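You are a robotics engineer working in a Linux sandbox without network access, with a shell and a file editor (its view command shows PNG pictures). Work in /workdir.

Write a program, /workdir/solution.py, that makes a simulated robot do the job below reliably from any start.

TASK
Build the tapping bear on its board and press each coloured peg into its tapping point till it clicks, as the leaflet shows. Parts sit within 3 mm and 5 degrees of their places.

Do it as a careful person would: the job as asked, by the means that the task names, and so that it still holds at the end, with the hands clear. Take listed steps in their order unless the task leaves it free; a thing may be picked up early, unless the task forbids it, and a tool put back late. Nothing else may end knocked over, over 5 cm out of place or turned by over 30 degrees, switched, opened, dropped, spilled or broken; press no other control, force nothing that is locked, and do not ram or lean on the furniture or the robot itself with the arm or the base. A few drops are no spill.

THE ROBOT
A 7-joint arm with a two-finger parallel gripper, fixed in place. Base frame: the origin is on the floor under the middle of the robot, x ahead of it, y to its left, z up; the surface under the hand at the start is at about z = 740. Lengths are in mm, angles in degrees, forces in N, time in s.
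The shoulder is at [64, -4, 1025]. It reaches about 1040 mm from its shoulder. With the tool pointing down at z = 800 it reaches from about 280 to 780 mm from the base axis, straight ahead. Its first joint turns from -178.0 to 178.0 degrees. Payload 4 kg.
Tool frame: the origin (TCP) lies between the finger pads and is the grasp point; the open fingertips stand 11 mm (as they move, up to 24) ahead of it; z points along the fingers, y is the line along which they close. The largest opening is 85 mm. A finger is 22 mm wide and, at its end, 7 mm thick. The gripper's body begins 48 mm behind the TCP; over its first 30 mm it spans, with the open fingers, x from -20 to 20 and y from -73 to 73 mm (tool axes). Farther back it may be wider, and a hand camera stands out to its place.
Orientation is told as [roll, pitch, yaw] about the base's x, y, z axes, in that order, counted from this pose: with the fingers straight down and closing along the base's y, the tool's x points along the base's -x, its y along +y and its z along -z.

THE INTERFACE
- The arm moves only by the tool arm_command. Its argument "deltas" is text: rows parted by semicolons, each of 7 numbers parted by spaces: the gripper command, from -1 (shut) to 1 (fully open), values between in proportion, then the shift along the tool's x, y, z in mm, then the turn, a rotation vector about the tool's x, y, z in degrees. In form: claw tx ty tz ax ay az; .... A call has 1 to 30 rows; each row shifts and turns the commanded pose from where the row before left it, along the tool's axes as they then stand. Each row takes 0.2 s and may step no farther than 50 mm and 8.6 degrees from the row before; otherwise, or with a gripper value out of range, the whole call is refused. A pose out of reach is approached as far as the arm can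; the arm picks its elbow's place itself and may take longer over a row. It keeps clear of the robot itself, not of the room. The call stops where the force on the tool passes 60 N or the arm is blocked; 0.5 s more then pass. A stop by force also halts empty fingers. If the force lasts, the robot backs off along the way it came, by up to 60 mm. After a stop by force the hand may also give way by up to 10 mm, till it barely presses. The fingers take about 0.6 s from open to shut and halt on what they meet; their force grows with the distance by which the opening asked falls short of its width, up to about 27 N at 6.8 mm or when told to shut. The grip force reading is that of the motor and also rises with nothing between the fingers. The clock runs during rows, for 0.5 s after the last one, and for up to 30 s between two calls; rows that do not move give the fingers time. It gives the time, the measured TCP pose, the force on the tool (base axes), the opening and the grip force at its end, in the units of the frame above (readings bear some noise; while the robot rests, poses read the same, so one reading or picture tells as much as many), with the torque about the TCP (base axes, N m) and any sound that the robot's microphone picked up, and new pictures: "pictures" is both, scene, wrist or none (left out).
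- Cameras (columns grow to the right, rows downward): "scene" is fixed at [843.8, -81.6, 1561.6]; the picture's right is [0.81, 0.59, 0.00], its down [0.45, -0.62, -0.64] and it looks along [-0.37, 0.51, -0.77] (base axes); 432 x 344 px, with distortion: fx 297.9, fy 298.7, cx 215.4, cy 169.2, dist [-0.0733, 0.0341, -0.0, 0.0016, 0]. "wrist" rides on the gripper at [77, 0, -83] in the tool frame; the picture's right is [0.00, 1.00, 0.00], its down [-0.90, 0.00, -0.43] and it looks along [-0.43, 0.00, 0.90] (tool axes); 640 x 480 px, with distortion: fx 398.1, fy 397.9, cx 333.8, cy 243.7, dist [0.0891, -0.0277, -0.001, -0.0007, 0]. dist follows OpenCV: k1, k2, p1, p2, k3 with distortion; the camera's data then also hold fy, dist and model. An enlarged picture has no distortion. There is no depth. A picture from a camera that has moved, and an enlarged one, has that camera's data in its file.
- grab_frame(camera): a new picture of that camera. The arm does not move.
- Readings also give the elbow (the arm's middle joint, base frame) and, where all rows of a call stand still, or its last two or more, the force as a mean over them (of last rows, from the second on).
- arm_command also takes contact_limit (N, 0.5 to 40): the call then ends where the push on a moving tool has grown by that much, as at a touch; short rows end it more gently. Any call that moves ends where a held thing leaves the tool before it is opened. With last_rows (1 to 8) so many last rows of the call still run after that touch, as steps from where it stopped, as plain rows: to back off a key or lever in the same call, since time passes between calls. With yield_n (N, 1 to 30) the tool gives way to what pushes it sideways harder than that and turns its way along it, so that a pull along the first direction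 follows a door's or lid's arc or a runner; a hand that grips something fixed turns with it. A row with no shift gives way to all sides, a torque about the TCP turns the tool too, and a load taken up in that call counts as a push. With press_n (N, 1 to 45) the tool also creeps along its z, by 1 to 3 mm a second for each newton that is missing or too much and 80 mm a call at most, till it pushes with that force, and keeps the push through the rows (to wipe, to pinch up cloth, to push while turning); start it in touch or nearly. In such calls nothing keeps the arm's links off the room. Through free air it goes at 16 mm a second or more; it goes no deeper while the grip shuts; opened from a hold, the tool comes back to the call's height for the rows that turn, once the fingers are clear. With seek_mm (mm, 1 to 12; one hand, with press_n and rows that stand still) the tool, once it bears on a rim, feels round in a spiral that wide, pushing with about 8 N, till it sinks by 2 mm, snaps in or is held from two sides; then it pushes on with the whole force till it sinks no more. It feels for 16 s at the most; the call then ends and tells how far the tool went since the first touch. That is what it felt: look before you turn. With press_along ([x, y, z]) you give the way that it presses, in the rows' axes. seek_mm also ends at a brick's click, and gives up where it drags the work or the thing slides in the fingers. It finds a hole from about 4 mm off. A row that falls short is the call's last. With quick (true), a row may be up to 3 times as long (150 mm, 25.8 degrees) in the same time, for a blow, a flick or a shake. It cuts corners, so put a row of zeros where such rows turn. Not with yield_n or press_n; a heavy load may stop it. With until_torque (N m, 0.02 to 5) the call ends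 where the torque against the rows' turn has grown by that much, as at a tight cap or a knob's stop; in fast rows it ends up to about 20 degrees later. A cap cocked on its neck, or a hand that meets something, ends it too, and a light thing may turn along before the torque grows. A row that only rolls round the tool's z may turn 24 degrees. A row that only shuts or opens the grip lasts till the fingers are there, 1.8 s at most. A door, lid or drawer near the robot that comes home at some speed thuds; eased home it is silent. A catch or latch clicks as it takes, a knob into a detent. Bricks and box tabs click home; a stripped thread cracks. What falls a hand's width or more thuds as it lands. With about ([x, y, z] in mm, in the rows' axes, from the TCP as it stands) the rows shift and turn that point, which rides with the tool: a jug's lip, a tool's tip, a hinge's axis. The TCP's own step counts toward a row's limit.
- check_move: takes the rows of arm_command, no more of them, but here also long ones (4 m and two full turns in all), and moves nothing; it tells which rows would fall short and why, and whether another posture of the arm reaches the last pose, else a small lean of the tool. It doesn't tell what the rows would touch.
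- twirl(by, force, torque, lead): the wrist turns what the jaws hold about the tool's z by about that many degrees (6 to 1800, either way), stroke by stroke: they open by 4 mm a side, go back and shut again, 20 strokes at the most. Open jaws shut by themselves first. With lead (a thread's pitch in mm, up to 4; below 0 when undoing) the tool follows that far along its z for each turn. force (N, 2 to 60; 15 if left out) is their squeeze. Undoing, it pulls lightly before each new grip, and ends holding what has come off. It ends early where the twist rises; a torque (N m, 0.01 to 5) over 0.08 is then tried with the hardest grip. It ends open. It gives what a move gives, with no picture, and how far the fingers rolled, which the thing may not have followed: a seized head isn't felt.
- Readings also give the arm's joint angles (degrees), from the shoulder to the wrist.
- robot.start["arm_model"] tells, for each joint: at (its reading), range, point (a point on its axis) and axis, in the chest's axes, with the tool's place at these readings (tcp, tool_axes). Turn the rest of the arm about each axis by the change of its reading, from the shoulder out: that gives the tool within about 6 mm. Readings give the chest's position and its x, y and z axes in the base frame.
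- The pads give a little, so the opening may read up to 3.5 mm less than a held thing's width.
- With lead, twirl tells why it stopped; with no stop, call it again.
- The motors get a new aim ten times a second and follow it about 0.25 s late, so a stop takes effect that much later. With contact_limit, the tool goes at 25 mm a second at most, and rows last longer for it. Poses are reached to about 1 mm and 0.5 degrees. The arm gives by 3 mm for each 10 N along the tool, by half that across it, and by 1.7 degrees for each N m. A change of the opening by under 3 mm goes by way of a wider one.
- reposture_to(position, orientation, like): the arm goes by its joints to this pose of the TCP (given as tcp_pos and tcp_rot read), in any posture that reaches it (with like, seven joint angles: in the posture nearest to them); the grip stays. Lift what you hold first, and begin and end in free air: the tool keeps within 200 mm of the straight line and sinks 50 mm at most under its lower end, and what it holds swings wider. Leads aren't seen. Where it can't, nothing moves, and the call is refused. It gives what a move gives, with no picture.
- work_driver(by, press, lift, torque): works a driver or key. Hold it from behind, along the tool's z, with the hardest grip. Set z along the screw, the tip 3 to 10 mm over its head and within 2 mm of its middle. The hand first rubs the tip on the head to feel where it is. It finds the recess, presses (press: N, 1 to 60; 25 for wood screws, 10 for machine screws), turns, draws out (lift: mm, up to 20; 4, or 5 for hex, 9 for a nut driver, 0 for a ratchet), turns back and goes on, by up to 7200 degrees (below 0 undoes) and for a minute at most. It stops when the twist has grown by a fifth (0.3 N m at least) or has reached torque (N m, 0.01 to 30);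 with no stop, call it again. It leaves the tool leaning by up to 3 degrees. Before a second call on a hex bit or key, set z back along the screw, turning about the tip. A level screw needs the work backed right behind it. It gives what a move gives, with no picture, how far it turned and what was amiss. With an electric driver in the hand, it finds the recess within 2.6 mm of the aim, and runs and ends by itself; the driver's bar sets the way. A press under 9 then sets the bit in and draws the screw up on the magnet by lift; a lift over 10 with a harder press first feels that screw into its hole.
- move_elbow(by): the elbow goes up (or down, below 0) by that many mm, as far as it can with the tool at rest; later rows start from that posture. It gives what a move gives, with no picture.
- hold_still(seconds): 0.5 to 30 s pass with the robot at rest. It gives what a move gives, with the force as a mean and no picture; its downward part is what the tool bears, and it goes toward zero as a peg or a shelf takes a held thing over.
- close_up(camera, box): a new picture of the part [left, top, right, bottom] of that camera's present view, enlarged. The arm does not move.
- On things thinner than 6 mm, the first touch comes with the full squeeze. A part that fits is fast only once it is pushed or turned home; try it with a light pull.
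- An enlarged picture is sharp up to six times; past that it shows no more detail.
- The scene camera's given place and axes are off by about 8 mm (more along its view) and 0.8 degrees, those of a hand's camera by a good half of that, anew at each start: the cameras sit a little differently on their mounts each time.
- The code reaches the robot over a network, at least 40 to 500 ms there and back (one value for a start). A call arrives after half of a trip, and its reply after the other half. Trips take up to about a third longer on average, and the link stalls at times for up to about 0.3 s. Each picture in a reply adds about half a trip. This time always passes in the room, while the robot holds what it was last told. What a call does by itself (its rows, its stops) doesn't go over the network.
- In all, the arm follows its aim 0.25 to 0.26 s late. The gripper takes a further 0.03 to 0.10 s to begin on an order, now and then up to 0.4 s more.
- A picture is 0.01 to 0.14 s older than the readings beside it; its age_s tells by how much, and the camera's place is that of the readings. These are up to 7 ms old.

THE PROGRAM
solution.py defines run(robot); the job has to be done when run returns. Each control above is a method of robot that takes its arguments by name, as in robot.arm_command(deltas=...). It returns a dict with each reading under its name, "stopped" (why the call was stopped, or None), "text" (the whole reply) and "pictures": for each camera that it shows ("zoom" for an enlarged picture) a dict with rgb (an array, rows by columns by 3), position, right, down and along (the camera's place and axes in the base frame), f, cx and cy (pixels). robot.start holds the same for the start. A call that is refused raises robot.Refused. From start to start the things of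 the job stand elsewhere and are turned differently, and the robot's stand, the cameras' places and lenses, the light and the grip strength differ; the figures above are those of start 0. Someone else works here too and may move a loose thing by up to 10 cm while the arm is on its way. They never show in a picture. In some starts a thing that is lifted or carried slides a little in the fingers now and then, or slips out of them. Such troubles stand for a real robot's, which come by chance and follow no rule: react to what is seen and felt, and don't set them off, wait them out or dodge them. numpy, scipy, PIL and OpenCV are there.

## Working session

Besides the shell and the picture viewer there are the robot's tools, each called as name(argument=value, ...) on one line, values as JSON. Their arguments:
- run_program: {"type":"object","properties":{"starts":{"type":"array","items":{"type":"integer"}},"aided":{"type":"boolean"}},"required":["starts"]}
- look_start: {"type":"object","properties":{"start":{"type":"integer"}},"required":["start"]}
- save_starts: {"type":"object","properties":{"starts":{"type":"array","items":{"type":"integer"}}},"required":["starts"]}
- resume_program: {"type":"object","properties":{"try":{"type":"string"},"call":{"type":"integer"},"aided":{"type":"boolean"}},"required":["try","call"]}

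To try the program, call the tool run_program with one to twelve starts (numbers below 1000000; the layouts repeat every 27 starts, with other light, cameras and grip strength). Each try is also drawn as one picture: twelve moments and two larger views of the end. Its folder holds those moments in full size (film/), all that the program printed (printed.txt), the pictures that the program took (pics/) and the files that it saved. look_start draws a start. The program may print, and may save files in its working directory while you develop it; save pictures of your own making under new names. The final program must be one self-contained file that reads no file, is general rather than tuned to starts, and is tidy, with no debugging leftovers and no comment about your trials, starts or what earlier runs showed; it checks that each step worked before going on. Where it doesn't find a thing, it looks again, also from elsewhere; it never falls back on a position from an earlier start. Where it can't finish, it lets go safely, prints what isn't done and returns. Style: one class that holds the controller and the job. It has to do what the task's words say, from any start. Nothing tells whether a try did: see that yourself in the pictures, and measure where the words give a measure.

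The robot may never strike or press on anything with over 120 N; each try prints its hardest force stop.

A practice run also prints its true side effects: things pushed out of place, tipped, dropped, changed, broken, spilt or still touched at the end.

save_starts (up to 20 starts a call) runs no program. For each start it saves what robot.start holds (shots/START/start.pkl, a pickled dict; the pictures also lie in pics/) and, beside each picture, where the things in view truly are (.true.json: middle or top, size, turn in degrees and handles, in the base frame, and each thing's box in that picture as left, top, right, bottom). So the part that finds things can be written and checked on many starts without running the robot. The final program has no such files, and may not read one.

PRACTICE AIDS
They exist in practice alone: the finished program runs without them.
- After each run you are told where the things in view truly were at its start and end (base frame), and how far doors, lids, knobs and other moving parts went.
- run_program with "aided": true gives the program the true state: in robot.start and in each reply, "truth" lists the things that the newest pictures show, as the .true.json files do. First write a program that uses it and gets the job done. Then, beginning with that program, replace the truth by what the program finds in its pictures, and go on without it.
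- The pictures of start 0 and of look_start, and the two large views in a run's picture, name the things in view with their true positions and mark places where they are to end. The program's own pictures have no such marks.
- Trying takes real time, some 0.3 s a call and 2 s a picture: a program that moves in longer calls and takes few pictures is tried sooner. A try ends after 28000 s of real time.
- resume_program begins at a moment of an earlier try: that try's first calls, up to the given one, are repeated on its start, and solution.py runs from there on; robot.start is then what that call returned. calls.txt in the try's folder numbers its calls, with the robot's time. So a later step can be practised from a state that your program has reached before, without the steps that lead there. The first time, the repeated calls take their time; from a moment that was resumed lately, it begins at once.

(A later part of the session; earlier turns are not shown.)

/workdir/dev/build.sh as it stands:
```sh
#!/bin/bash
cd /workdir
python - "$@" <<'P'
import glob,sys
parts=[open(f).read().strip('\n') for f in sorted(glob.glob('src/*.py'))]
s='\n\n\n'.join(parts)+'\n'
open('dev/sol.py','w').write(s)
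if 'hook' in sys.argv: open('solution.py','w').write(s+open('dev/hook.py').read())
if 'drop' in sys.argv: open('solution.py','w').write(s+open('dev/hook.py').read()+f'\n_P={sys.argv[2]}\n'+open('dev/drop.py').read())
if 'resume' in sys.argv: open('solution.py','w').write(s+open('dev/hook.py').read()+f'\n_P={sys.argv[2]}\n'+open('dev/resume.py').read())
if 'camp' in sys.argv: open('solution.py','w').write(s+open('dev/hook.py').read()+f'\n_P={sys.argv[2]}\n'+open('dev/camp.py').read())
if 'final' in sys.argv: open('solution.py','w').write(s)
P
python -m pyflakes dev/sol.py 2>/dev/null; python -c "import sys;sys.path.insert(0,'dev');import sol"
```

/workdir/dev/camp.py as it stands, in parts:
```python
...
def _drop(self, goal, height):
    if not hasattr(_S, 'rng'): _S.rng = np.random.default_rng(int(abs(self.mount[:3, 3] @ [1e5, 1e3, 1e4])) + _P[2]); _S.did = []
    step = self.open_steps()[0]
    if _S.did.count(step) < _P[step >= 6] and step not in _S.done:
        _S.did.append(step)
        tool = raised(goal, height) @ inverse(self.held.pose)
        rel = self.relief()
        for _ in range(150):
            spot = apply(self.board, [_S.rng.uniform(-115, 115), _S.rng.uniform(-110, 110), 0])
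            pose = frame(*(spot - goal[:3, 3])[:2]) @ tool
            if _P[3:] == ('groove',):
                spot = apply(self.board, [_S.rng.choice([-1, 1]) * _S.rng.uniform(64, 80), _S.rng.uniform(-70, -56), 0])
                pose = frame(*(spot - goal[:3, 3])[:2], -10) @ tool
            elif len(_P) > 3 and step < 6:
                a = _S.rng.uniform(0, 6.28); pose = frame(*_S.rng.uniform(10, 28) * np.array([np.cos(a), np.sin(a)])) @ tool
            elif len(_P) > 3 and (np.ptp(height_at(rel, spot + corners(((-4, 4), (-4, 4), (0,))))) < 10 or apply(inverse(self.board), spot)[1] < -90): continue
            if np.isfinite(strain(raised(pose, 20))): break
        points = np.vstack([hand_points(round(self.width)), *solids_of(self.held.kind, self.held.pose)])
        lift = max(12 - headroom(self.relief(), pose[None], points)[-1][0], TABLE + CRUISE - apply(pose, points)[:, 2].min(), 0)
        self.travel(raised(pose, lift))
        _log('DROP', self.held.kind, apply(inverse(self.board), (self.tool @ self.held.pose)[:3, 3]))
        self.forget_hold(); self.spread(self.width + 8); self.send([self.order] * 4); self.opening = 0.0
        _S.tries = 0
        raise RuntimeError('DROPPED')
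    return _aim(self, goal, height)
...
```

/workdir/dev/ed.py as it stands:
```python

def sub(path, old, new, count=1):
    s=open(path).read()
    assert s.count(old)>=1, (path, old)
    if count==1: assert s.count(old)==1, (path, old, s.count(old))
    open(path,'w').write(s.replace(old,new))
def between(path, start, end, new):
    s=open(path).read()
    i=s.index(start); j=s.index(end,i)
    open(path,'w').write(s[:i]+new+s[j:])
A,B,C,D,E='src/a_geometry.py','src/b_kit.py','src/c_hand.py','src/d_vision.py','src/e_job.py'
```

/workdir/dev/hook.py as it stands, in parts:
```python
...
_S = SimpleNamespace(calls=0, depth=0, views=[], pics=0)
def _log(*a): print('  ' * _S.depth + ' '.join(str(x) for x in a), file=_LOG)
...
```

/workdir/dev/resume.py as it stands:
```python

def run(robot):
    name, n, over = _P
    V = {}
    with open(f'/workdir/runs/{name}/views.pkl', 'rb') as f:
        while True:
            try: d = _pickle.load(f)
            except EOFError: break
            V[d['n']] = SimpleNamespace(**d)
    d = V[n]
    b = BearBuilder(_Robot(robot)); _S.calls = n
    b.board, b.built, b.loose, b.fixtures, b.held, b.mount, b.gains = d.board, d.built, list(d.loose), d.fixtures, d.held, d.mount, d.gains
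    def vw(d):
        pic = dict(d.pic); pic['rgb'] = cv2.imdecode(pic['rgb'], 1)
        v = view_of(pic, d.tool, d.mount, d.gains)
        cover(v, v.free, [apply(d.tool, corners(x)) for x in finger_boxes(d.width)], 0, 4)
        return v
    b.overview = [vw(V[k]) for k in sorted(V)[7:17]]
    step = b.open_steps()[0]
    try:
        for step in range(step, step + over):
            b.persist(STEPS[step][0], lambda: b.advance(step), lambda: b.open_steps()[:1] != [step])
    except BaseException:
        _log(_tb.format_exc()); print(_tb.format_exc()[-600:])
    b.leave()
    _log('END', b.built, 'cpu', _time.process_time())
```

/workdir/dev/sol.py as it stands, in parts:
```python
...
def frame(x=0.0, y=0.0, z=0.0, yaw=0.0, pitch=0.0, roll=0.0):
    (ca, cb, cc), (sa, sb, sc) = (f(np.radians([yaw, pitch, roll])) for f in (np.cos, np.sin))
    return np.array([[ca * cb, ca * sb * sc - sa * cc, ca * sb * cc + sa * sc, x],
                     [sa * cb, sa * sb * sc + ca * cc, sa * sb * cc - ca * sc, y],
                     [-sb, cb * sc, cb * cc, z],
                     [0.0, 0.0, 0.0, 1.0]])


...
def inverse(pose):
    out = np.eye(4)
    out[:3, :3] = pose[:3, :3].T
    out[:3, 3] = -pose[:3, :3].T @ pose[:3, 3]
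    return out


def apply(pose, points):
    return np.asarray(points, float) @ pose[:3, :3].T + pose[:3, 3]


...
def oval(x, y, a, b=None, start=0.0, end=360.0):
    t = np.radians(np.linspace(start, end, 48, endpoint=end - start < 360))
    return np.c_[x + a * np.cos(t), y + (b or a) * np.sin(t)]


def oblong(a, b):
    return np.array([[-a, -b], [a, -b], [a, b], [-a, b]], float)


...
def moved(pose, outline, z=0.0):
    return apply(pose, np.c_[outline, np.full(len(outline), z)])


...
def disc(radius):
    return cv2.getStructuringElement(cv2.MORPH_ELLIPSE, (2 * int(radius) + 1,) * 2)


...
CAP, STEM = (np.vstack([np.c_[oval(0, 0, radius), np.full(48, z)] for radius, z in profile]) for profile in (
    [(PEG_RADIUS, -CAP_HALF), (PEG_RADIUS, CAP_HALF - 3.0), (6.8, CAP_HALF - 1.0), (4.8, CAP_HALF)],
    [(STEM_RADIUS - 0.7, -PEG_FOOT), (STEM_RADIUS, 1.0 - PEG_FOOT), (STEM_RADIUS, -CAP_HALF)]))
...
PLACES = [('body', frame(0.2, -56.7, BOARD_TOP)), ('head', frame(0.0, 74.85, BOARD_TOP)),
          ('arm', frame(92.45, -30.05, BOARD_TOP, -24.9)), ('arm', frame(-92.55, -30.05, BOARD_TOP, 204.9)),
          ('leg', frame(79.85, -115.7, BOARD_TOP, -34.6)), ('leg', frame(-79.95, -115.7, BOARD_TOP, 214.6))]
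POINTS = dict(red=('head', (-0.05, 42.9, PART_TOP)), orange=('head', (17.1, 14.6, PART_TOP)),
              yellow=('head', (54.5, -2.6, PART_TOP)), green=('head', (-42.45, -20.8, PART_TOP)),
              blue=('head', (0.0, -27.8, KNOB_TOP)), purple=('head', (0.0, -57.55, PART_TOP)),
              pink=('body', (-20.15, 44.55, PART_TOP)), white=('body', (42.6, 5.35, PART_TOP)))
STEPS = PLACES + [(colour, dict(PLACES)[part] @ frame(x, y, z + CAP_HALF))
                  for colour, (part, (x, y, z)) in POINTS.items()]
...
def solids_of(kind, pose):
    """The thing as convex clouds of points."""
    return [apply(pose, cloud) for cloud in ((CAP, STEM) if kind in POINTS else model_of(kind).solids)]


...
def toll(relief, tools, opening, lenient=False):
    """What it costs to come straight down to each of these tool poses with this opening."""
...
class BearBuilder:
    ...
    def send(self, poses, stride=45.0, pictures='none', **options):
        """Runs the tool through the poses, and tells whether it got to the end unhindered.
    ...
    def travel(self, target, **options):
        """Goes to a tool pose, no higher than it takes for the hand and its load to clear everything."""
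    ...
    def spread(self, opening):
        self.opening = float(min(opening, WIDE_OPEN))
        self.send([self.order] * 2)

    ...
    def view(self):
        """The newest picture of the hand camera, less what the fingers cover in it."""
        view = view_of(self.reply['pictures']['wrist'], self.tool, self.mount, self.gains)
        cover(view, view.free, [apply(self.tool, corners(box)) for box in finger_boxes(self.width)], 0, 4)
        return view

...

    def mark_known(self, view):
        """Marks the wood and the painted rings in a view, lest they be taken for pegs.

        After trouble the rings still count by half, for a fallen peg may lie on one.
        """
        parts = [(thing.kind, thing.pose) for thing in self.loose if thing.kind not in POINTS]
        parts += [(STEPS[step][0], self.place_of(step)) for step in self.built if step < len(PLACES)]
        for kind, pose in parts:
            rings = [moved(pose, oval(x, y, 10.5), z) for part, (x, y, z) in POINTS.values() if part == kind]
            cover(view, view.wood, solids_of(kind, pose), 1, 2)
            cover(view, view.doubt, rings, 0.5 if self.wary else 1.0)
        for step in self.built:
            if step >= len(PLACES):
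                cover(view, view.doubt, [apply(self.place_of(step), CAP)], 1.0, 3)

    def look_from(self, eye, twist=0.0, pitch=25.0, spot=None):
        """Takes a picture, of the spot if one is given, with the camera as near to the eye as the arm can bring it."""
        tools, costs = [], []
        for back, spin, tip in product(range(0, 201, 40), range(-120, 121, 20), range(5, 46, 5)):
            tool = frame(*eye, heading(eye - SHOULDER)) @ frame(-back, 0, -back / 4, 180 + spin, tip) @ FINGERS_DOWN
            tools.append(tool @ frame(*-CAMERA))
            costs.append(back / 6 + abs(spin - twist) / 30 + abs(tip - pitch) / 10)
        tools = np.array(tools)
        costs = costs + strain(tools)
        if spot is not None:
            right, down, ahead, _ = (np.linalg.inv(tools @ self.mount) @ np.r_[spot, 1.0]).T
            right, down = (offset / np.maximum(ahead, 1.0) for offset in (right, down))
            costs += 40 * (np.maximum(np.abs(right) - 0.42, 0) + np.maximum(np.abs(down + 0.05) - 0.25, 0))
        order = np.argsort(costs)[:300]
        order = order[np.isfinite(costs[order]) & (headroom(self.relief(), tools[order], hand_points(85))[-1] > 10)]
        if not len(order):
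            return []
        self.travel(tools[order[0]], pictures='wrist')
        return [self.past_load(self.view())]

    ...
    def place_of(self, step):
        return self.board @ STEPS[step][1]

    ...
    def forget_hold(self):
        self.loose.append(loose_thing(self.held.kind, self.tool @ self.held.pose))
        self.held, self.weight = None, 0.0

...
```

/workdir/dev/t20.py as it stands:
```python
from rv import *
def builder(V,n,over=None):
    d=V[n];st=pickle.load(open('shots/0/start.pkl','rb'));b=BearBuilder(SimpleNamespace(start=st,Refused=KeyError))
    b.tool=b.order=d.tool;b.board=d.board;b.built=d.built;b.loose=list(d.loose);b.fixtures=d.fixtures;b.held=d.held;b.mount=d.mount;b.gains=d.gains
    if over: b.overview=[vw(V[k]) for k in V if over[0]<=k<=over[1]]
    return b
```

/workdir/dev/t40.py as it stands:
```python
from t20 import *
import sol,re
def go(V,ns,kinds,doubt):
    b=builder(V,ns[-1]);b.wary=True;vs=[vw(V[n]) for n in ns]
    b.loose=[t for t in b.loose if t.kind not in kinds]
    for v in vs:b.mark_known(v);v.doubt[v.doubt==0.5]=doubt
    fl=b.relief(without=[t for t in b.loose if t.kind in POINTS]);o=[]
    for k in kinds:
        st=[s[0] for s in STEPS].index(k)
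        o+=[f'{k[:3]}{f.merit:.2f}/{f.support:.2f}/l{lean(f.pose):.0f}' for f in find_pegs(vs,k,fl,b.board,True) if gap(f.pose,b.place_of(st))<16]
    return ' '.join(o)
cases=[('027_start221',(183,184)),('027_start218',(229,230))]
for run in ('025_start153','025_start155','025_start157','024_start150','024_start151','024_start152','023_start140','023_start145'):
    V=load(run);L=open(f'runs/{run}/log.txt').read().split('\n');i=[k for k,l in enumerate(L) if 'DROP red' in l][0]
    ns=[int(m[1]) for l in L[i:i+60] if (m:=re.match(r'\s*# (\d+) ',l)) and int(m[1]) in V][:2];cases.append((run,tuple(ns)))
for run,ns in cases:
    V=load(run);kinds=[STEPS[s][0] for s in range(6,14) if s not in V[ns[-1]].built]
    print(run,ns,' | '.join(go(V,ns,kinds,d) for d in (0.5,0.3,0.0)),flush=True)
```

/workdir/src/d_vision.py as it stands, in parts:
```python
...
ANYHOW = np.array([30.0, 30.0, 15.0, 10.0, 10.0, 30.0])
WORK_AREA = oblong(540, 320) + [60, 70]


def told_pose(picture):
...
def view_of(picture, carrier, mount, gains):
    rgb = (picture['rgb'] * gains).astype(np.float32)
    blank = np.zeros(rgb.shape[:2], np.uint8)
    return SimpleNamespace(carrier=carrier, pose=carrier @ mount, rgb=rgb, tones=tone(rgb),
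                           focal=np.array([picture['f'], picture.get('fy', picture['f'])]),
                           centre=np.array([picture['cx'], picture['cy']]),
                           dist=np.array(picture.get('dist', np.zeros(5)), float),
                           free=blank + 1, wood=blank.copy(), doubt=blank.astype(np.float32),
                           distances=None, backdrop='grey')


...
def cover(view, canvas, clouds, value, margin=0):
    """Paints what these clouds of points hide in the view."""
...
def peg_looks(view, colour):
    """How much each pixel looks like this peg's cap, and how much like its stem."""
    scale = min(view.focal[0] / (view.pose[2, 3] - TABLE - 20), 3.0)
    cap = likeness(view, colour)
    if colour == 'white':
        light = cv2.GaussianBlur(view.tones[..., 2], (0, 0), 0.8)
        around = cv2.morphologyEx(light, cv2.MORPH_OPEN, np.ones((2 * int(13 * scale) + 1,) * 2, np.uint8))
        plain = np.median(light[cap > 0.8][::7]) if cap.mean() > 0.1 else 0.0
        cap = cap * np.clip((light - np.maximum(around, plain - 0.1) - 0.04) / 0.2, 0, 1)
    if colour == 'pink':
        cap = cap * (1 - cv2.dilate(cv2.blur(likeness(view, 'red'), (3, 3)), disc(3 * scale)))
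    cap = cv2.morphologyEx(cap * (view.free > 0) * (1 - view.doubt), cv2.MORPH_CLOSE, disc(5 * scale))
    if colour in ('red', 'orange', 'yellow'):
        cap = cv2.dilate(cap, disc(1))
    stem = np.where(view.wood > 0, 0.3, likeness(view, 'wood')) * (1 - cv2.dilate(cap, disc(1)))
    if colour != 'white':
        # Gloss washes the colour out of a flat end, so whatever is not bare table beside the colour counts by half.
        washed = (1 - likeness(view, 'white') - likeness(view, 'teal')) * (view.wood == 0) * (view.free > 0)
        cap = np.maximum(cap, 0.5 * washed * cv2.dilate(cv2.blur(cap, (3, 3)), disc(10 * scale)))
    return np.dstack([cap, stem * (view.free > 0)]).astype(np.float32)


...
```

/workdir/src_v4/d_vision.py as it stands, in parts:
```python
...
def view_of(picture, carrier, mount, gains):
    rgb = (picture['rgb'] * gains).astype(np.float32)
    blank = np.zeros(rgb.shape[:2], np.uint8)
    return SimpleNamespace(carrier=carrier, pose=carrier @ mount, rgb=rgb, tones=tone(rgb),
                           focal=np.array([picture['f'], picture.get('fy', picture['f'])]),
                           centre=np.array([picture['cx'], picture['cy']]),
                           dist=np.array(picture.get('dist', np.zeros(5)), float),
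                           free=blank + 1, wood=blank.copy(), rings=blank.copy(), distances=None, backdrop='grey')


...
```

```bash
cd /workdir && python - <<'P'
exec(open('dev/ed.py').read())
sub(D,"doubt=blank.astype(np.float32),\n                           distances=None, backdrop='grey')","rings=blank.copy(), distances=None, backdrop='grey')")
sub(D,"""    cap = cv2.morphologyEx(cap * (view.free > 0) * (1 - view.doubt), cv2.MORPH_CLOSE, disc(5 * scale))
""","""    # A painted ring does not count, unless the colour also fills its hole: then the peg lies on it.
    filled = cv2.dilate((cv2.erode(cap, disc(1.5 * scale)) > 0.5) * np.uint8(view.rings == HOLE), disc(14 * scale))
    cap = cv2.morphologyEx(cap * (view.free > 0) * ((view.rings == 0) | (filled > 0)), cv2.MORPH_CLOSE, disc(5 * scale))
""")
sub(D,"WORK_AREA = oblong(540, 320) + [60, 70]\n","WORK_AREA = oblong(540, 320) + [60, 70]\nRING, HOLE = 1, 2\n")
between(E,"    def mark_known(","    def look_from(",'''    def mark_known(self, view):
        """Marks the wood and the painted rings in a view, lest they be taken for pegs."""
        parts = [(thing.kind, thing.pose) for thing in self.loose if thing.kind not in POINTS]
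        parts += [(STEPS[step][0], self.place_of(step)) for step in self.built if step < len(PLACES)]
        for kind, pose in parts:
            cover(view, view.wood, solids_of(kind, pose), 1, 2)
            for radius, mark in ((10.5, RING), (3.0, HOLE)):
                cover(view, view.rings, [moved(pose, oval(x, y, radius), z) for part, (x, y, z) in POINTS.values()
                                         if part == kind], mark)
        for step in self.built:
            if step >= len(PLACES):
                cover(view, view.rings, [apply(self.place_of(step), CAP)], RING, 3)

''')
s=open('dev/t40.py').read().replace(";v.doubt[v.doubt==0.5]=doubt","").replace("(0.5,0.3,0.0)","(0,)")
open('dev/t40.py','w').write(s)
P
dev/build.sh hook; python dev/t40.py
```

```text
027_start221 (183, 184) ora0.70/0.58/l90
027_start218 (229, 230) gre0.68/0.82/l90
025_start153 (153, 154) 
025_start155 (146, 147) 
025_start157 (148, 149) 
024_start150 (254, 255) 
024_start151 (235, 236) 
024_start152 (220, 221) 
023_start140 (206, 207) 
023_start145 (208, 209) 
```

```bash
cd /workdir && python - <<'P'
exec(open('dev/ed.py').read())
K='dev/camp.py'
sub(K,"""            if _P[3:] == ('groove',):""","""            if _P[3:] == ('ring',):
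                a = _S.rng.uniform(0, 6.28); r = _S.rng.uniform(0, 9)
                pose = frame(*(goal[:3, 3] + [r * np.cos(a), r * np.sin(a), 16]), _S.rng.uniform(0, 360), 42) @ frame(yaw=_S.rng.choice([0, 180])) @ inverse(self.held.pose)
                if not np.isfinite(toll(rel, pose[None], 26.0)[0]): continue
                self.travel(pose)
                _log('DROP', self.held.kind, apply(inverse(self.board), (self.tool @ self.held.pose)[:3, 3]))
                self.forget_hold(); self.spread(self.width + 8); self.send([self.order] * 4)
                _S.tries = 0
                raise RuntimeError('DROPPED')
            elif _P[3:] == ('groove',):""")
P
dev/build.sh camp "(0,1,7,'ring')"
```

```text
(no output)
```

run_program(starts=[221,163], aided=true)

```text
start 221: the program ran to its end; ended at 1924 s after 652 calls; force stops 0; side effects: none; picture: runs/028_start221/film.png
truly, at the start (base frame, mm): bear board middle [481.0, 325.0, 754.0], turned -45.0 degrees; bear body middle [691.0, 210.0, 754.0], turned 121.0 degrees; bear head middle [361.0, 568.0, 754.0], turned -43.0 degrees; bear arm middle [722.0, 13.0, 748.0], turned 50.0 degrees; bear arm middle [314.0, 444.0, 748.0], turned 132.0 degrees; bear leg middle [247.0, 384.0, 748.0], turned -135.0 degrees; bear leg middle [169.0, 442.0, 748.0], turned -12.0 degrees; red peg middle [669.0, 83.0, 755.0], turned 170.0 degrees; orange peg middle [818.0, 173.0, 755.0], turned 19.0 degrees; yellow peg middle [669.0, -38.0, 755.0], turned -153.0 degrees; green peg middle [343.0, 196.0, 755.0], turned 29.0 degrees; blue peg middle [460.0, 84.0, 755.0], turned 59.0 degrees; pink peg middle [804.0, 330.0, 755.0], turned 169.0 degrees; white peg middle [626.0, 119.0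, 755.0], turned -149.0 degrees; peg block middle [569.0, 67.0, 748.0], turned -45.0 degrees; blue lead middle [817.0, -134.0, 742.0]
truly, at the end (base frame, mm): bear board middle [481.0, 325.0, 754.0], turned -45.0 degrees; bear body middle [441.0, 285.0, 768.0], turned -45.0 degrees; bear head middle [533.0, 378.0, 768.0], turned -45.0 degrees; bear arm middle [395.0, 369.0, 762.0], turned 160.0 degrees; bear arm middle [524.0, 239.0, 762.0], turned -70.0 degrees; bear leg middle [455.0, 187.0, 762.0], turned -80.0 degrees; bear leg middle [343.0, 300.0, 762.0], turned 170.0 degrees; red peg middle [563.0, 408.0, 775.0], turned -83.0 degrees; orange peg middle [556.0, 376.0, 776.0], turned 67.0 degrees; yellow peg middle [570.0, 338.0, 775.0], turned 123.0 degrees; green peg middle [489.0, 393.0, 775.0], turned -156.0 degrees; blue peg middle [514.0, 358.0, 787.0], turned 155.0 degrees; purple peg middle [493.0, 337.0, 775.0], turned 65.0 degrees; pink peg middle [458.0, 330.0, 776.0], turned -175.0 degrees; white peg middle [474.0, 259.0, 775.0], turned 121.0 degrees; peg block middle [569.0, 67.0, 748.0], turned -45.0 degrees
The bear is built and all its pegs are home.

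start 163: the program ran to its end; ended at 1612 s after 616 calls; force stops 0; side effects: none; picture: runs/028_start163/film.png
truly, at the start (base frame, mm): bear board middle [447.0, 421.0, 754.0], turned -44.0 degrees; bear body middle [670.0, 316.0, 754.0], turned -41.0 degrees; bear head middle [348.0, 695.0, 754.0], turned -41.0 degrees; bear arm middle [565.0, 259.0, 748.0], turned -42.0 degrees; bear arm middle [263.0, 539.0, 748.0], turned -41.0 degrees; bear leg middle [214.0, 483.0, 748.0], turned 158.0 degrees; bear leg middle [156.0, 583.0, 748.0], turned 177.0 degrees; red peg middle [673.0, 94.0, 755.0], turned 91.0 degrees; orange peg middle [716.0, 171.0, 755.0], turned 105.0 degrees; yellow peg middle [572.0, 69.0, 755.0], turned 155.0 degrees; green peg middle [723.0, 247.0, 755.0], turned -7.0 degrees; blue peg middle [603.0, 88.0, 755.0], turned -42.0 degrees; purple peg middle [508.0, 111.0, 755.0], turned -164.0 degrees; pink peg middle [623.0, 209.0, 755.0], turned 118.0 degrees; white peg middle [646.0, 175.0, 755.0], turned 29.0 degrees; peg block middle [534.0, 173.0, 748.0], turned -45.0 degrees
truly, at the end (base frame, mm): bear board middle [447.0, 421.0, 754.0], turned -44.0 degrees; bear body middle [408.0, 380.0, 768.0], turned -44.0 degrees; bear head middle [499.0, 475.0, 768.0], turned -44.0 degrees; bear arm middle [493.0, 336.0, 762.0], turned -69.0 degrees; bear arm middle [360.0, 463.0, 762.0], turned 161.0 degrees; bear leg middle [424.0, 283.0, 762.0], turned -78.0 degrees; bear leg middle [310.0, 394.0, 762.0], turned 171.0 degrees; red peg middle [528.0, 505.0, 775.0], turned 70.0 degrees; orange peg middle [521.0, 473.0, 775.0], turned -108.0 degrees; yellow peg middle [536.0, 436.0, 776.0], turned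 88.0 degrees; green peg middle [454.0, 489.0, 775.0], turned -33.0 degrees; blue peg middle [479.0, 455.0, 787.0], turned 71.0 degrees; purple peg middle [459.0, 434.0, 776.0], turned 163.0 degrees; pink peg middle [424.0, 426.0, 775.0], turned 146.0 degrees; white peg middle [441.0, 354.0, 776.0], turned 14.0 degrees; peg block middle [534.0, 173.0, 748.0], turned -45.0 degrees
The bear is built and all its pegs are home.
```

```bash
cd /workdir && cat > dev/cc.sh <<'P'
for d in runs/$1*; do echo == $d; grep -h "DROP \|TROUBLE\|> draw_out\|> finish\|> put_down\|> survey\|< locate\|> press_home" $d/log.txt | sed -e 's/^ *//' | awk '{ if ($2=="draw_out") printf "draw "; else if ($2=="survey") printf "SURVEY "; else if ($2=="press_home") printf "HOME "; else if ($2=="locate") {sub(/\]/,"",$10); sub(/merit=/,"",$13); sub(/}/,"",$13); printf "l%d:%s ",$10,$13} else if ($2=="finish") printf "FIN%s\n",$3; else if ($2=="put_down") printf "put "; else if ($1=="DROP") printf "DROP-%s ",$2; else {$1="";$2=""; printf "[%s] ",$0} }' | tail -${2:-8}; done
P
bash dev/cc.sh 028
```

```text
== runs/028_start163
l0:0.89 DROP-red l90:0.82 put l0:0.89 FIN6
l0:0.91 DROP-orange l90:0.67 put l90:0.84 put l0:0.89 FIN7
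l0:0.95 DROP-yellow HOME l90:0.74 put l0:0.91 FIN8
l0:0.84 [  it slipped out of the fingers] l0:0.85 DROP-green l90:0.77 put l0:0.84 FIN9
l0:0.85 DROP-blue l90:0.63 put l90:0.86 put l0:0.86 FIN10
l0:0.82 DROP-purple l90:0.76 put l0:0.85 FIN11
l0:0.94 [  it slipped out of the fingers] l90:0.86 put l90:0.83 put l0:0.93 FIN12
l0:0.81 DROP-white l90:0.73 put l90:0.83 put l0:0.84 FIN13
== runs/028_start221
l0:0.89 DROP-red l90:0.83 put l0:0.87 FIN6
l0:0.84 DROP-orange l90:0.67 put l90:0.87 put l0:0.87 FIN7
l0:0.94 DROP-yellow l90:0.76 put l90:0.78 put l0:0.90 FIN8
l0:0.84 DROP-green HOME l90:0.76 put l0:0.83 FIN9
l0:0.86 DROP-blue SURVEY l90:0.72 draw l90:0.76 draw l90:0.79 put l90:0.85 put l0:0.82 FIN10
l0:0.82 DROP-purple l90:0.73 put l90:0.84 put l0:0.80 FIN11
l0:0.91 DROP-pink l90:0.79 put l90:0.87 put l0:0.91 FIN12
l0:0.75 DROP-white l90:0.69 put l0:0.77 FIN13
```

```bash
cd /workdir && dev/build.sh hook && cp -r src src_v5 && df -h . | tail -1
```

```text
/dev/vda        252G  6.7G   75G   9% /
```

run_program(starts=[225,226,227,228,229,230,231,232,233])

```text
start 225: the program ran to its end; ended at 643 s after 297 calls; force stops 0; side effects: none; picture: runs/029_start225/film.png
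truly, at the start (base frame, mm): bear board middle [481.0, 467.0, 754.0], turned -45.0 degrees; bear body middle [724.0, 351.0, 754.0], turned -47.0 degrees; bear head middle [375.0, 727.0, 754.0], turned -56.0 degrees; bear arm middle [606.0, 302.0, 748.0], turned -17.0 degrees; bear arm middle [258.0, 655.0, 748.0], turned -56.0 degrees; bear leg middle [243.0, 539.0, 748.0], turned -114.0 degrees; bear leg middle [157.0, 616.0, 748.0], turned -123.0 degrees; red peg middle [653.0, 220.0, 755.0], turned -35.0 degrees; orange peg middle [719.0, 109.0, 755.0], turned 169.0 degrees; yellow peg middle [653.0, 156.0, 755.0], turned 143.0 degrees; green peg middle [807.0, 505.0, 755.0], turned -147.0 degrees; blue peg middle [750.0, 226.0, 755.0], turned 106.0 degrees; purple peg middle [717.0, 203.0, 755.0], turned 84.0 degrees; pink peg middle [331.0, 342.0, 755.0], turned 148.0 degrees; white peg middle [610.0, 103.0, 755.0], turned -128.0 degrees; peg block middle [569.0, 209.0, 748.0], turned -45.0 degrees
truly, at the end (base frame, mm): bear board middle [481.0, 467.0, 754.0], turned -45.0 degrees; bear body middle [441.0, 426.0, 768.0], turned -45.0 degrees; bear head middle [534.0, 519.0, 768.0], turned -45.0 degrees; bear arm middle [525.0, 380.0, 762.0], turned -70.0 degrees; bear arm middle [395.0, 510.0, 762.0], turned 160.0 degrees; bear leg middle [455.0, 329.0, 762.0], turned -80.0 degrees; bear leg middle [343.0, 442.0, 762.0], turned 169.0 degrees; red peg middle [564.0, 549.0, 775.0], turned -4.0 degrees; orange peg middle [556.0, 517.0, 775.0], turned -161.0 degrees; yellow peg middle [570.0, 479.0, 775.0], turned -171.0 degrees; green peg middle [489.0, 534.0, 775.0], turned -117.0 degrees; blue peg middle [514.0, 500.0, 787.0], turned 136.0 degrees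; purple peg middle [493.0, 479.0, 775.0], turned 114.0 degrees; pink peg middle [458.0, 471.0, 775.0], turned 148.0 degrees; white peg middle [474.0, 400.0, 775.0], turned -172.0 degrees; peg block middle [569.0, 209.0, 748.0], turned -45.0 degrees
body: the body is no longer where it was
The bear is built and all its pegs are home.

start 226: the program ran to its end; ended at 574 s after 276 calls; force stops 0; side effects: none; picture: runs/029_start226/film.png
truly, at the start (base frame, mm): bear board middle [481.0, 396.0, 754.0], turned -45.0 degrees; bear body middle [763.0, 288.0, 754.0], turned -156.0 degrees; bear head middle [364.0, 635.0, 754.0], turned -51.0 degrees; bear arm middle [691.0, 55.0, 748.0], turned -102.0 degrees; bear arm middle [216.0, 584.0, 748.0], turned -148.0 degrees; bear leg middle [265.0, 482.0, 748.0], turned -136.0 degrees; bear leg middle [133.0, 497.0, 748.0], turned -21.0 degrees; red peg middle [614.0, 277.0, 755.0], turned 135.0 degrees; orange peg middle [581.0, 33.0, 755.0], turned -172.0 degrees; yellow peg middle [526.0, 87.0, 755.0], turned -92.0 degrees; green peg middle [481.0, 146.0, 755.0], turned -85.0 degrees; blue peg middle [597.0, 238.0, 755.0], turned -35.0 degrees; purple peg middle [667.0, 236.0, 755.0], turned 22.0 degrees; pink peg middle [761.0, 105.0, 755.0], turned 145.0 degrees; white peg middle [698.0, 195.0, 755.0], turned -119.0 degrees
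truly, at the end (base frame, mm): bear board middle [481.0, 396.0, 754.0], turned -45.0 degrees; bear body middle [441.0, 355.0, 768.0], turned -45.0 degrees; bear head middle [533.0, 448.0, 768.0], turned -45.0 degrees; bear arm middle [524.0, 310.0, 762.0], turned -70.0 degrees; bear arm middle [395.0, 440.0, 762.0], turned 160.0 degrees; bear leg middle [456.0, 258.0, 762.0], turned -80.0 degrees; bear leg middle [343.0, 371.0, 762.0], turned 169.0 degrees; red peg middle [563.0, 478.0, 775.0], turned 150.0 degrees; orange peg middle [555.0, 447.0, 775.0], turned -142.0 degrees; yellow peg middle [570.0, 408.0, 775.0], turned -47.0 degrees; green peg middle [489.0, 464.0, 776.0], turned -160.0 degrees; blue peg middle [514.0, 429.0, 787.0], turned -20.0 degrees; purple peg middle [493.0, 408.0, 775.0], turned 97.0 degrees; pink peg middle [458.0, 401.0, 775.0], turned 175.0 degrees; white peg middle [474.0, 329.0, 776.0], turned -149.0 degrees; peg block middle [569.0, 138.0, 748.0], turned -45.0 degrees
The bear is built and all its pegs are home.

start 227: the program ran to its end; ended at 628 s after 302 calls; force stops 0; side effects: none; picture: runs/029_start227/film.png
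truly, at the start (base frame, mm): bear board middle [579.0, 400.0, 754.0], turned -46.0 degrees; bear body middle [810.0, 288.0, 754.0], turned -46.0 degrees; bear head middle [458.0, 667.0, 754.0], turned 124.0 degrees; bear arm middle [805.0, 125.0, 748.0], turned 25.0 degrees; bear arm middle [354.0, 569.0, 748.0], turned 139.0 degrees; bear leg middle [331.0, 452.0, 748.0], turned -106.0 degrees; bear leg middle [246.0, 533.0, 748.0], turned -20.0 degrees; red peg middle [728.0, 54.0, 755.0], turned 48.0 degrees; orange peg middle [724.0, 165.0, 755.0], turned -121.0 degrees; yellow peg middle [454.0, 249.0, 755.0], turned -173.0 degrees; green peg middle [556.0, 130.0, 755.0], turned -3.0 degrees; blue peg middle [750.0, 222.0, 755.0], turned -122.0 degrees; purple peg middle [330.0, 353.0, 755.0], turned 94.0 degrees; pink peg middle [702.0, 198.0, 755.0], turned 86.0 degrees; white peg middle [588.0, 92.0, 755.0], turned -155.0 degrees
truly, at the end (base frame, mm): bear board middle [579.0, 400.0, 754.0], turned -46.0 degrees; bear body middle [538.0, 361.0, 768.0], turned -46.0 degrees; bear head middle [633.0, 452.0, 768.0], turned -46.0 degrees; bear arm middle [621.0, 313.0, 762.0], turned -71.0 degrees; bear arm middle [494.0, 446.0, 762.0], turned 159.0 degrees; bear leg middle [551.0, 263.0, 762.0], turned -81.0 degrees; bear leg middle [440.0, 378.0, 762.0], turned 168.0 degrees; red peg middle [663.0, 481.0, 775.0], turned 92.0 degrees; orange peg middle [655.0, 449.0, 775.0], turned -62.0 degrees; yellow peg middle [668.0, 411.0, 775.0], turned -84.0 degrees; green peg middle [589.0, 468.0, 775.0], turned 86.0 degrees; blue peg middle [613.0, 432.0, 787.0], turned -109.0 degrees; purple peg middle [591.0, 412.0, 775.0], turned 78.0 degrees; pink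 peg middle [556.0, 406.0, 775.0], turned 115.0 degrees; white peg middle [571.0, 334.0, 775.0], turned 172.0 degrees; peg block middle [640.0, 138.0, 748.0], turned -45.0 degrees
The bear is built and all its pegs are home.

start 228: the program ran to its end; ended at 660 s after 301 calls; force stops 0; side effects: none; picture: runs/029_start228/film.png
truly, at the start (base frame, mm): bear board middle [416.0, 413.0, 754.0], turned -43.0 degrees; bear body middle [626.0, 289.0, 754.0], turned -36.0 degrees; bear head middle [373.0, 746.0, 754.0], turned 74.0 degrees; bear arm middle [516.0, 223.0, 748.0], turned 129.0 degrees; bear arm middle [244.0, 557.0, 748.0], turned 136.0 degrees; bear leg middle [156.0, 450.0, 748.0], turned -138.0 degrees; bear leg middle [71.0, 567.0, 748.0], turned 146.0 degrees; red peg middle [578.0, 147.0, 755.0], turned -62.0 degrees; orange peg middle [447.0, 114.0, 755.0], turned -106.0 degrees; yellow peg middle [585.0, 44.0, 755.0], turned 9.0 degrees; green peg middle [556.0, 56.0, 747.0], turned 54.0 degrees; blue peg middle [643.0, 145.0, 755.0], turned -52.0 degrees; purple peg middle [316.0, 242.0, 755.0], turned 72.0 degrees; pink peg middle [551.0, 3.0, 755.0], turned 100.0 degrees; white peg middle [416.0, 155.0, 755.0], turned -71.0 degrees; peg block middle [499.0, 138.0, 748.0], turned -45.0 degrees
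truly, at the end (base frame, mm): bear board middle [416.0, 413.0, 754.0], turned -43.0 degrees; bear body middle [377.0, 372.0, 768.0], turned -43.0 degrees; bear head middle [467.0, 467.0, 768.0], turned -43.0 degrees; bear arm middle [462.0, 328.0, 762.0], turned -68.0 degrees; bear arm middle [329.0, 454.0, 762.0], turned 162.0 degrees; bear leg middle [395.0, 275.0, 762.0], turned -78.0 degrees; bear leg middle [279.0, 384.0, 762.0], turned 171.0 degrees; red peg middle [496.0, 498.0, 775.0], turned -31.0 degrees; orange peg middle [489.0, 466.0, 775.0], turned -74.0 degrees; yellow peg middle [504.0, 428.0, 775.0], turned 71.0 degrees; green peg middle [422.0, 481.0, 775.0], turned 44.0 degrees; blue peg middle [448.0, 447.0, 787.0], turned -20.0 degrees; purple peg middle [428.0, 426.0, 776.0], turned 74.0 degrees; pink peg middle [392.0, 417.0, 775.0], turned 146.0 degrees; white peg middle [411.0, 346.0, 776.0], turned -130.0 degrees; leaflet middle [678.0, 581.0, 873.0], turned -44.0 degrees
The bear is built and all its pegs are home.

start 229: the program ran to its end; ended at 647 s after 278 calls; force stops 0; side effects: none; picture: runs/029_start229/film.png
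truly, at the start (base frame, mm): bear board middle [447.0, 384.0, 754.0], turned -43.0 degrees; bear body middle [737.0, 268.0, 754.0], turned 6.0 degrees; bear head middle [312.0, 603.0, 754.0], turned -52.0 degrees; bear arm middle [631.0, 197.0, 748.0], turned -29.0 degrees; bear arm middle [200.0, 529.0, 748.0], turned 108.0 degrees; bear leg middle [151.0, 385.0, 748.0], turned 148.0 degrees; bear leg middle [105.0, 485.0, 748.0], turned -146.0 degrees; red peg middle [630.0, -40.0, 755.0], turned -11.0 degrees; orange peg middle [716.0, 119.0, 755.0], turned 58.0 degrees; yellow peg middle [340.0, 188.0, 755.0], turned -39.0 degrees; green peg middle [610.0, 126.0, 755.0], turned -135.0 degrees; blue peg middle [450.0, 82.0, 755.0], turned -126.0 degrees; purple peg middle [657.0, 111.0, 755.0], turned -170.0 degrees; pink peg middle [657.0, 5.0, 755.0], turned -170.0 degrees; white peg middle [593.0, 0.0, 755.0], turned 118.0 degrees; peg block middle [534.0, 103.0, 748.0], turned -45.0 degrees
truly, at the end (base frame, mm): bear board middle [447.0, 384.0, 754.0], turned -43.0 degrees; bear body middle [409.0, 342.0, 768.0], turned -43.0 degrees; bear head middle [498.0, 438.0, 768.0], turned -43.0 degrees; bear arm middle [494.0, 299.0, 762.0], turned -68.0 degrees; bear arm middle [360.0, 425.0, 762.0], turned 162.0 degrees; bear leg middle [427.0, 245.0, 762.0], turned -78.0 degrees; bear leg middle [311.0, 354.0, 762.0], turned 171.0 degrees; red peg middle [527.0, 469.0, 776.0], turned 35.0 degrees; orange peg middle [520.0, 437.0, 776.0], turned 75.0 degrees; yellow peg middle [535.0, 400.0, 775.0], turned -7.0 degrees; green peg middle [453.0, 452.0, 775.0], turned -178.0 degrees; blue peg middle [479.0, 418.0, 787.0], turned -108.0 degrees; purple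 peg middle [459.0, 397.0, 776.0], turned -138.0 degrees; pink peg middle [424.0, 388.0, 776.0], turned -123.0 degrees; white peg middle [442.0, 318.0, 775.0], turned 105.0 degrees; leaflet middle [733.0, 569.0, 873.0], turned -44.0 degrees
The bear is built and all its pegs are home.

start 230: the program ran to its end; ended at 755 s after 352 calls; force stops 0; side effects: none; picture: runs/029_start230/film.png
truly, at the start (base frame, mm): bear board middle [495.0, 398.0, 754.0], turned -42.0 degrees; bear body middle [719.0, 301.0, 754.0], turned -36.0 degrees; bear head middle [367.0, 641.0, 754.0], turned -61.0 degrees; bear arm middle [654.0, 206.0, 748.0], turned -40.0 degrees; bear arm middle [287.0, 531.0, 748.0], turned 135.0 degrees; bear leg middle [259.0, 443.0, 748.0], turned -136.0 degrees; bear leg middle [203.0, 501.0, 748.0], turned -143.0 degrees; red peg middle [552.0, 74.0, 755.0], turned -126.0 degrees; orange peg middle [616.0, 185.0, 747.0], turned -45.0 degrees; yellow peg middle [589.0, 20.0, 755.0], turned -5.0 degrees; green peg middle [741.0, 108.0, 755.0], turned -55.0 degrees; blue peg middle [748.0, 190.0, 755.0], turned 2.0 degrees; purple peg middle [573.0, 225.0, 755.0], turned 122.0 degrees; pink peg middle [445.0, 179.0, 755.0], turned -135.0 degrees; white peg middle [718.0, 67.0, 755.0], turned -80.0 degrees; peg block middle [569.0, 138.0, 748.0], turned -45.0 degrees
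truly, at the end (base frame, mm): bear board middle [495.0, 398.0, 754.0], turned -42.0 degrees; bear body middle [457.0, 356.0, 768.0], turned -42.0 degrees; bear head middle [545.0, 453.0, 768.0], turned -42.0 degrees; bear arm middle [543.0, 314.0, 762.0], turned -68.0 degrees; bear arm middle [407.0, 438.0, 762.0], turned 162.0 degrees; bear leg middle [476.0, 259.0, 762.0], turned -77.0 degrees; bear leg middle [359.0, 367.0, 762.0], turned 172.0 degrees; red peg middle [574.0, 484.0, 775.0], turned -123.0 degrees; orange peg middle [568.0, 452.0, 775.0], turned 47.0 degrees; yellow peg middle [583.0, 414.0, 775.0], turned -172.0 degrees; green peg middle [500.0, 466.0, 775.0], turned 37.0 degrees; blue peg middle [527.0, 432.0, 787.0], turned 21.0 degrees; purple peg middle [507.0, 410.0, 776.0], turned 140.0 degrees; pink peg middle [471.0, 402.0, 775.0], turned -118.0 degrees; white peg middle [491.0, 331.0, 775.0], turned -108.0 degrees; leaflet middle [648.0, 705.0, 873.0], turned -35.0 degrees
left leg: it does not lie in its place
The bear is built and all its pegs are home.

start 231: the program ran to its end; ended at 626 s after 288 calls; force stops 0; side effects: none; picture: runs/029_start231/film.png
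truly, at the start (base frame, mm): bear board middle [670.0, 240.0, 754.0], turned -90.0 degrees; bear body middle [714.0, 11.0, 754.0], turned 20.0 degrees; bear head middle [755.0, 497.0, 754.0], turned -104.0 degrees; bear arm middle [582.0, -150.0, 748.0], turned -6.0 degrees; bear arm middle [631.0, 570.0, 748.0], turned 84.0 degrees; bear leg middle [564.0, 475.0, 748.0], turned -164.0 degrees; bear leg middle [532.0, 563.0, 748.0], turned -174.0 degrees; red peg middle [786.0, -116.0, 755.0], turned -130.0 degrees; orange peg middle [482.0, 138.0, 755.0], turned 5.0 degrees; yellow peg middle [610.0, 50.0, 755.0], turned -156.0 degrees; green peg middle [477.0, -2.0, 755.0], turned 150.0 degrees; blue peg middle [523.0, -102.0, 755.0], turned -153.0 degrees; purple peg middle [702.0, -133.0, 755.0], turned 93.0 degrees; pink peg middle [516.0, 77.0, 755.0], turned -27.0 degrees; white peg middle [482.0, 75.0, 755.0], turned -101.0 degrees
truly, at the end (base frame, mm): bear board middle [670.0, 240.0, 754.0], turned -90.0 degrees; bear body middle [613.0, 240.0, 768.0], turned -90.0 degrees; bear head middle [744.0, 240.0, 768.0], turned -90.0 degrees; bear arm middle [640.0, 148.0, 762.0], turned -115.0 degrees; bear arm middle [640.0, 333.0, 762.0], turned 115.0 degrees; bear leg middle [555.0, 160.0, 762.0], turned -125.0 degrees; bear leg middle [554.0, 320.0, 762.0], turned 125.0 degrees; red peg middle [787.0, 240.0, 775.0], turned -70.0 degrees; orange peg middle [759.0, 223.0, 775.0], turned 64.0 degrees; yellow peg middle [742.0, 186.0, 775.0], turned -140.0 degrees; green peg middle [724.0, 282.0, 775.0], turned 135.0 degrees; blue peg middle [717.0, 240.0, 787.0], turned -79.0 degrees; purple peg middle [687.0, 240.0, 775.0], turned 108.0 degrees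; pink peg middle [657.0, 260.0, 775.0], turned -41.0 degrees; white peg middle [618.0, 198.0, 775.0], turned -11.0 degrees; peg block middle [550.0, -5.0, 748.0], turned -90.0 degrees
body: the body is no longer where it was
The bear is built and all its pegs are home.

start 232: the program ran to its end; ended at 593 s after 278 calls; force stops 0; side effects: none; picture: runs/029_start232/film.png
truly, at the start (base frame, mm): bear board middle [410.0, 396.0, 754.0], turned -45.0 degrees; bear body middle [687.0, 258.0, 754.0], turned 158.0 degrees; bear head middle [367.0, 727.0, 754.0], turned -134.0 degrees; bear arm middle [547.0, 203.0, 748.0], turned -44.0 degrees; bear arm middle [263.0, 545.0, 748.0], turned 135.0 degrees; bear leg middle [166.0, 450.0, 748.0], turned -117.0 degrees; bear leg middle [76.0, 511.0, 748.0], turned 28.0 degrees; red peg middle [589.0, 140.0, 755.0], turned -119.0 degrees; orange peg middle [313.0, 224.0, 755.0], turned -116.0 degrees; yellow peg middle [634.0, 153.0, 755.0], turned 123.0 degrees; green peg middle [211.0, 321.0, 755.0], turned -52.0 degrees; blue peg middle [583.0, 10.0, 755.0], turned -146.0 degrees; purple peg middle [561.0, 284.0, 755.0], turned -171.0 degrees; pink peg middle [606.0, 61.0, 755.0], turned -79.0 degrees; white peg middle [508.0, 257.0, 755.0], turned -76.0 degrees; peg block middle [499.0, 138.0, 748.0], turned -45.0 degrees
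truly, at the end (base frame, mm): bear board middle [410.0, 396.0, 754.0], turned -45.0 degrees; bear body middle [370.0, 355.0, 768.0], turned -45.0 degrees; bear head middle [463.0, 448.0, 768.0], turned -45.0 degrees; bear arm middle [454.0, 310.0, 762.0], turned -70.0 degrees; bear arm middle [324.0, 440.0, 762.0], turned 160.0 degrees; bear leg middle [385.0, 258.0, 762.0], turned -80.0 degrees; bear leg middle [272.0, 370.0, 762.0], turned 169.0 degrees; red peg middle [493.0, 478.0, 775.0], turned -89.0 degrees; orange peg middle [485.0, 447.0, 775.0], turned -116.0 degrees; yellow peg middle [499.0, 408.0, 775.0], turned 167.0 degrees; green peg middle [418.0, 463.0, 775.0], turned -157.0 degrees; blue peg middle [443.0, 429.0, 788.0], turned -102.0 degrees; purple peg middle [423.0, 408.0, 776.0], turned -156.0 degrees; pink peg middle [387.0, 401.0, 775.0], turned -35.0 degrees; white peg middle [403.0, 329.0, 775.0], turned -122.0 degrees; leaflet middle [714.0, 540.0, 873.0], turned -42.0 degrees
The bear is built and all its pegs are home.

start 233: the program ran to its end; ended at 730 s after 291 calls; force stops 0; side effects: none; picture: runs/029_start233/film.png
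truly, at the start (base frame, mm): bear board middle [406.0, 408.0, 754.0], turned -48.0 degrees; bear body middle [648.0, 289.0, 754.0], turned -31.0 degrees; bear head middle [281.0, 637.0, 754.0], turned -49.0 degrees; bear arm middle [572.0, 199.0, 748.0], turned -61.0 degrees; bear arm middle [198.0, 514.0, 748.0], turned 134.0 degrees; bear leg middle [141.0, 465.0, 748.0], turned -136.0 degrees; bear leg middle [108.0, 575.0, 748.0], turned 50.0 degrees; red peg middle [638.0, 152.0, 755.0], turned 87.0 degrees; orange peg middle [568.0, 17.0, 755.0], turned 89.0 degrees; yellow peg middle [341.0, 192.0, 755.0], turned 149.0 degrees; green peg middle [455.0, 110.0, 755.0], turned 136.0 degrees; blue peg middle [695.0, 162.0, 755.0], turned -107.0 degrees; purple peg middle [642.0, 50.0, 755.0], turned -143.0 degrees; pink peg middle [506.0, 259.0, 755.0], turned 5.0 degrees; white peg middle [617.0, 77.0, 755.0], turned 37.0 degrees; peg block middle [499.0, 138.0, 748.0], turned -45.0 degrees
truly, at the end (base frame, mm): bear board middle [406.0, 408.0, 754.0], turned -48.0 degrees; bear body middle [364.0, 370.0, 768.0], turned -48.0 degrees; bear head middle [461.0, 458.0, 768.0], turned -48.0 degrees; bear arm middle [445.0, 320.0, 762.0], turned -73.0 degrees; bear arm middle [322.0, 457.0, 762.0], turned 157.0 degrees; bear leg middle [374.0, 272.0, 762.0], turned -82.0 degrees; bear leg middle [267.0, 390.0, 762.0], turned 167.0 degrees; red peg middle [493.0, 486.0, 775.0], turned 114.0 degrees; orange peg middle [483.0, 455.0, 775.0], turned 131.0 degrees; yellow peg middle [495.0, 416.0, 775.0], turned 176.0 degrees; green peg middle [418.0, 475.0, 776.0], turned 58.0 degrees; blue peg middle [441.0, 439.0, 787.0], turned -80.0 degrees; purple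 peg middle [419.0, 420.0, 775.0], turned -71.0 degrees; pink peg middle [383.0, 414.0, 776.0], turned 17.0 degrees; white peg middle [396.0, 342.0, 775.0], turned 4.0 degrees; peg block middle [499.0, 138.0, 748.0], turned -45.0 degrees
left arm: it slipped out of the fingers
The bear is built and all its pegs are home.
```

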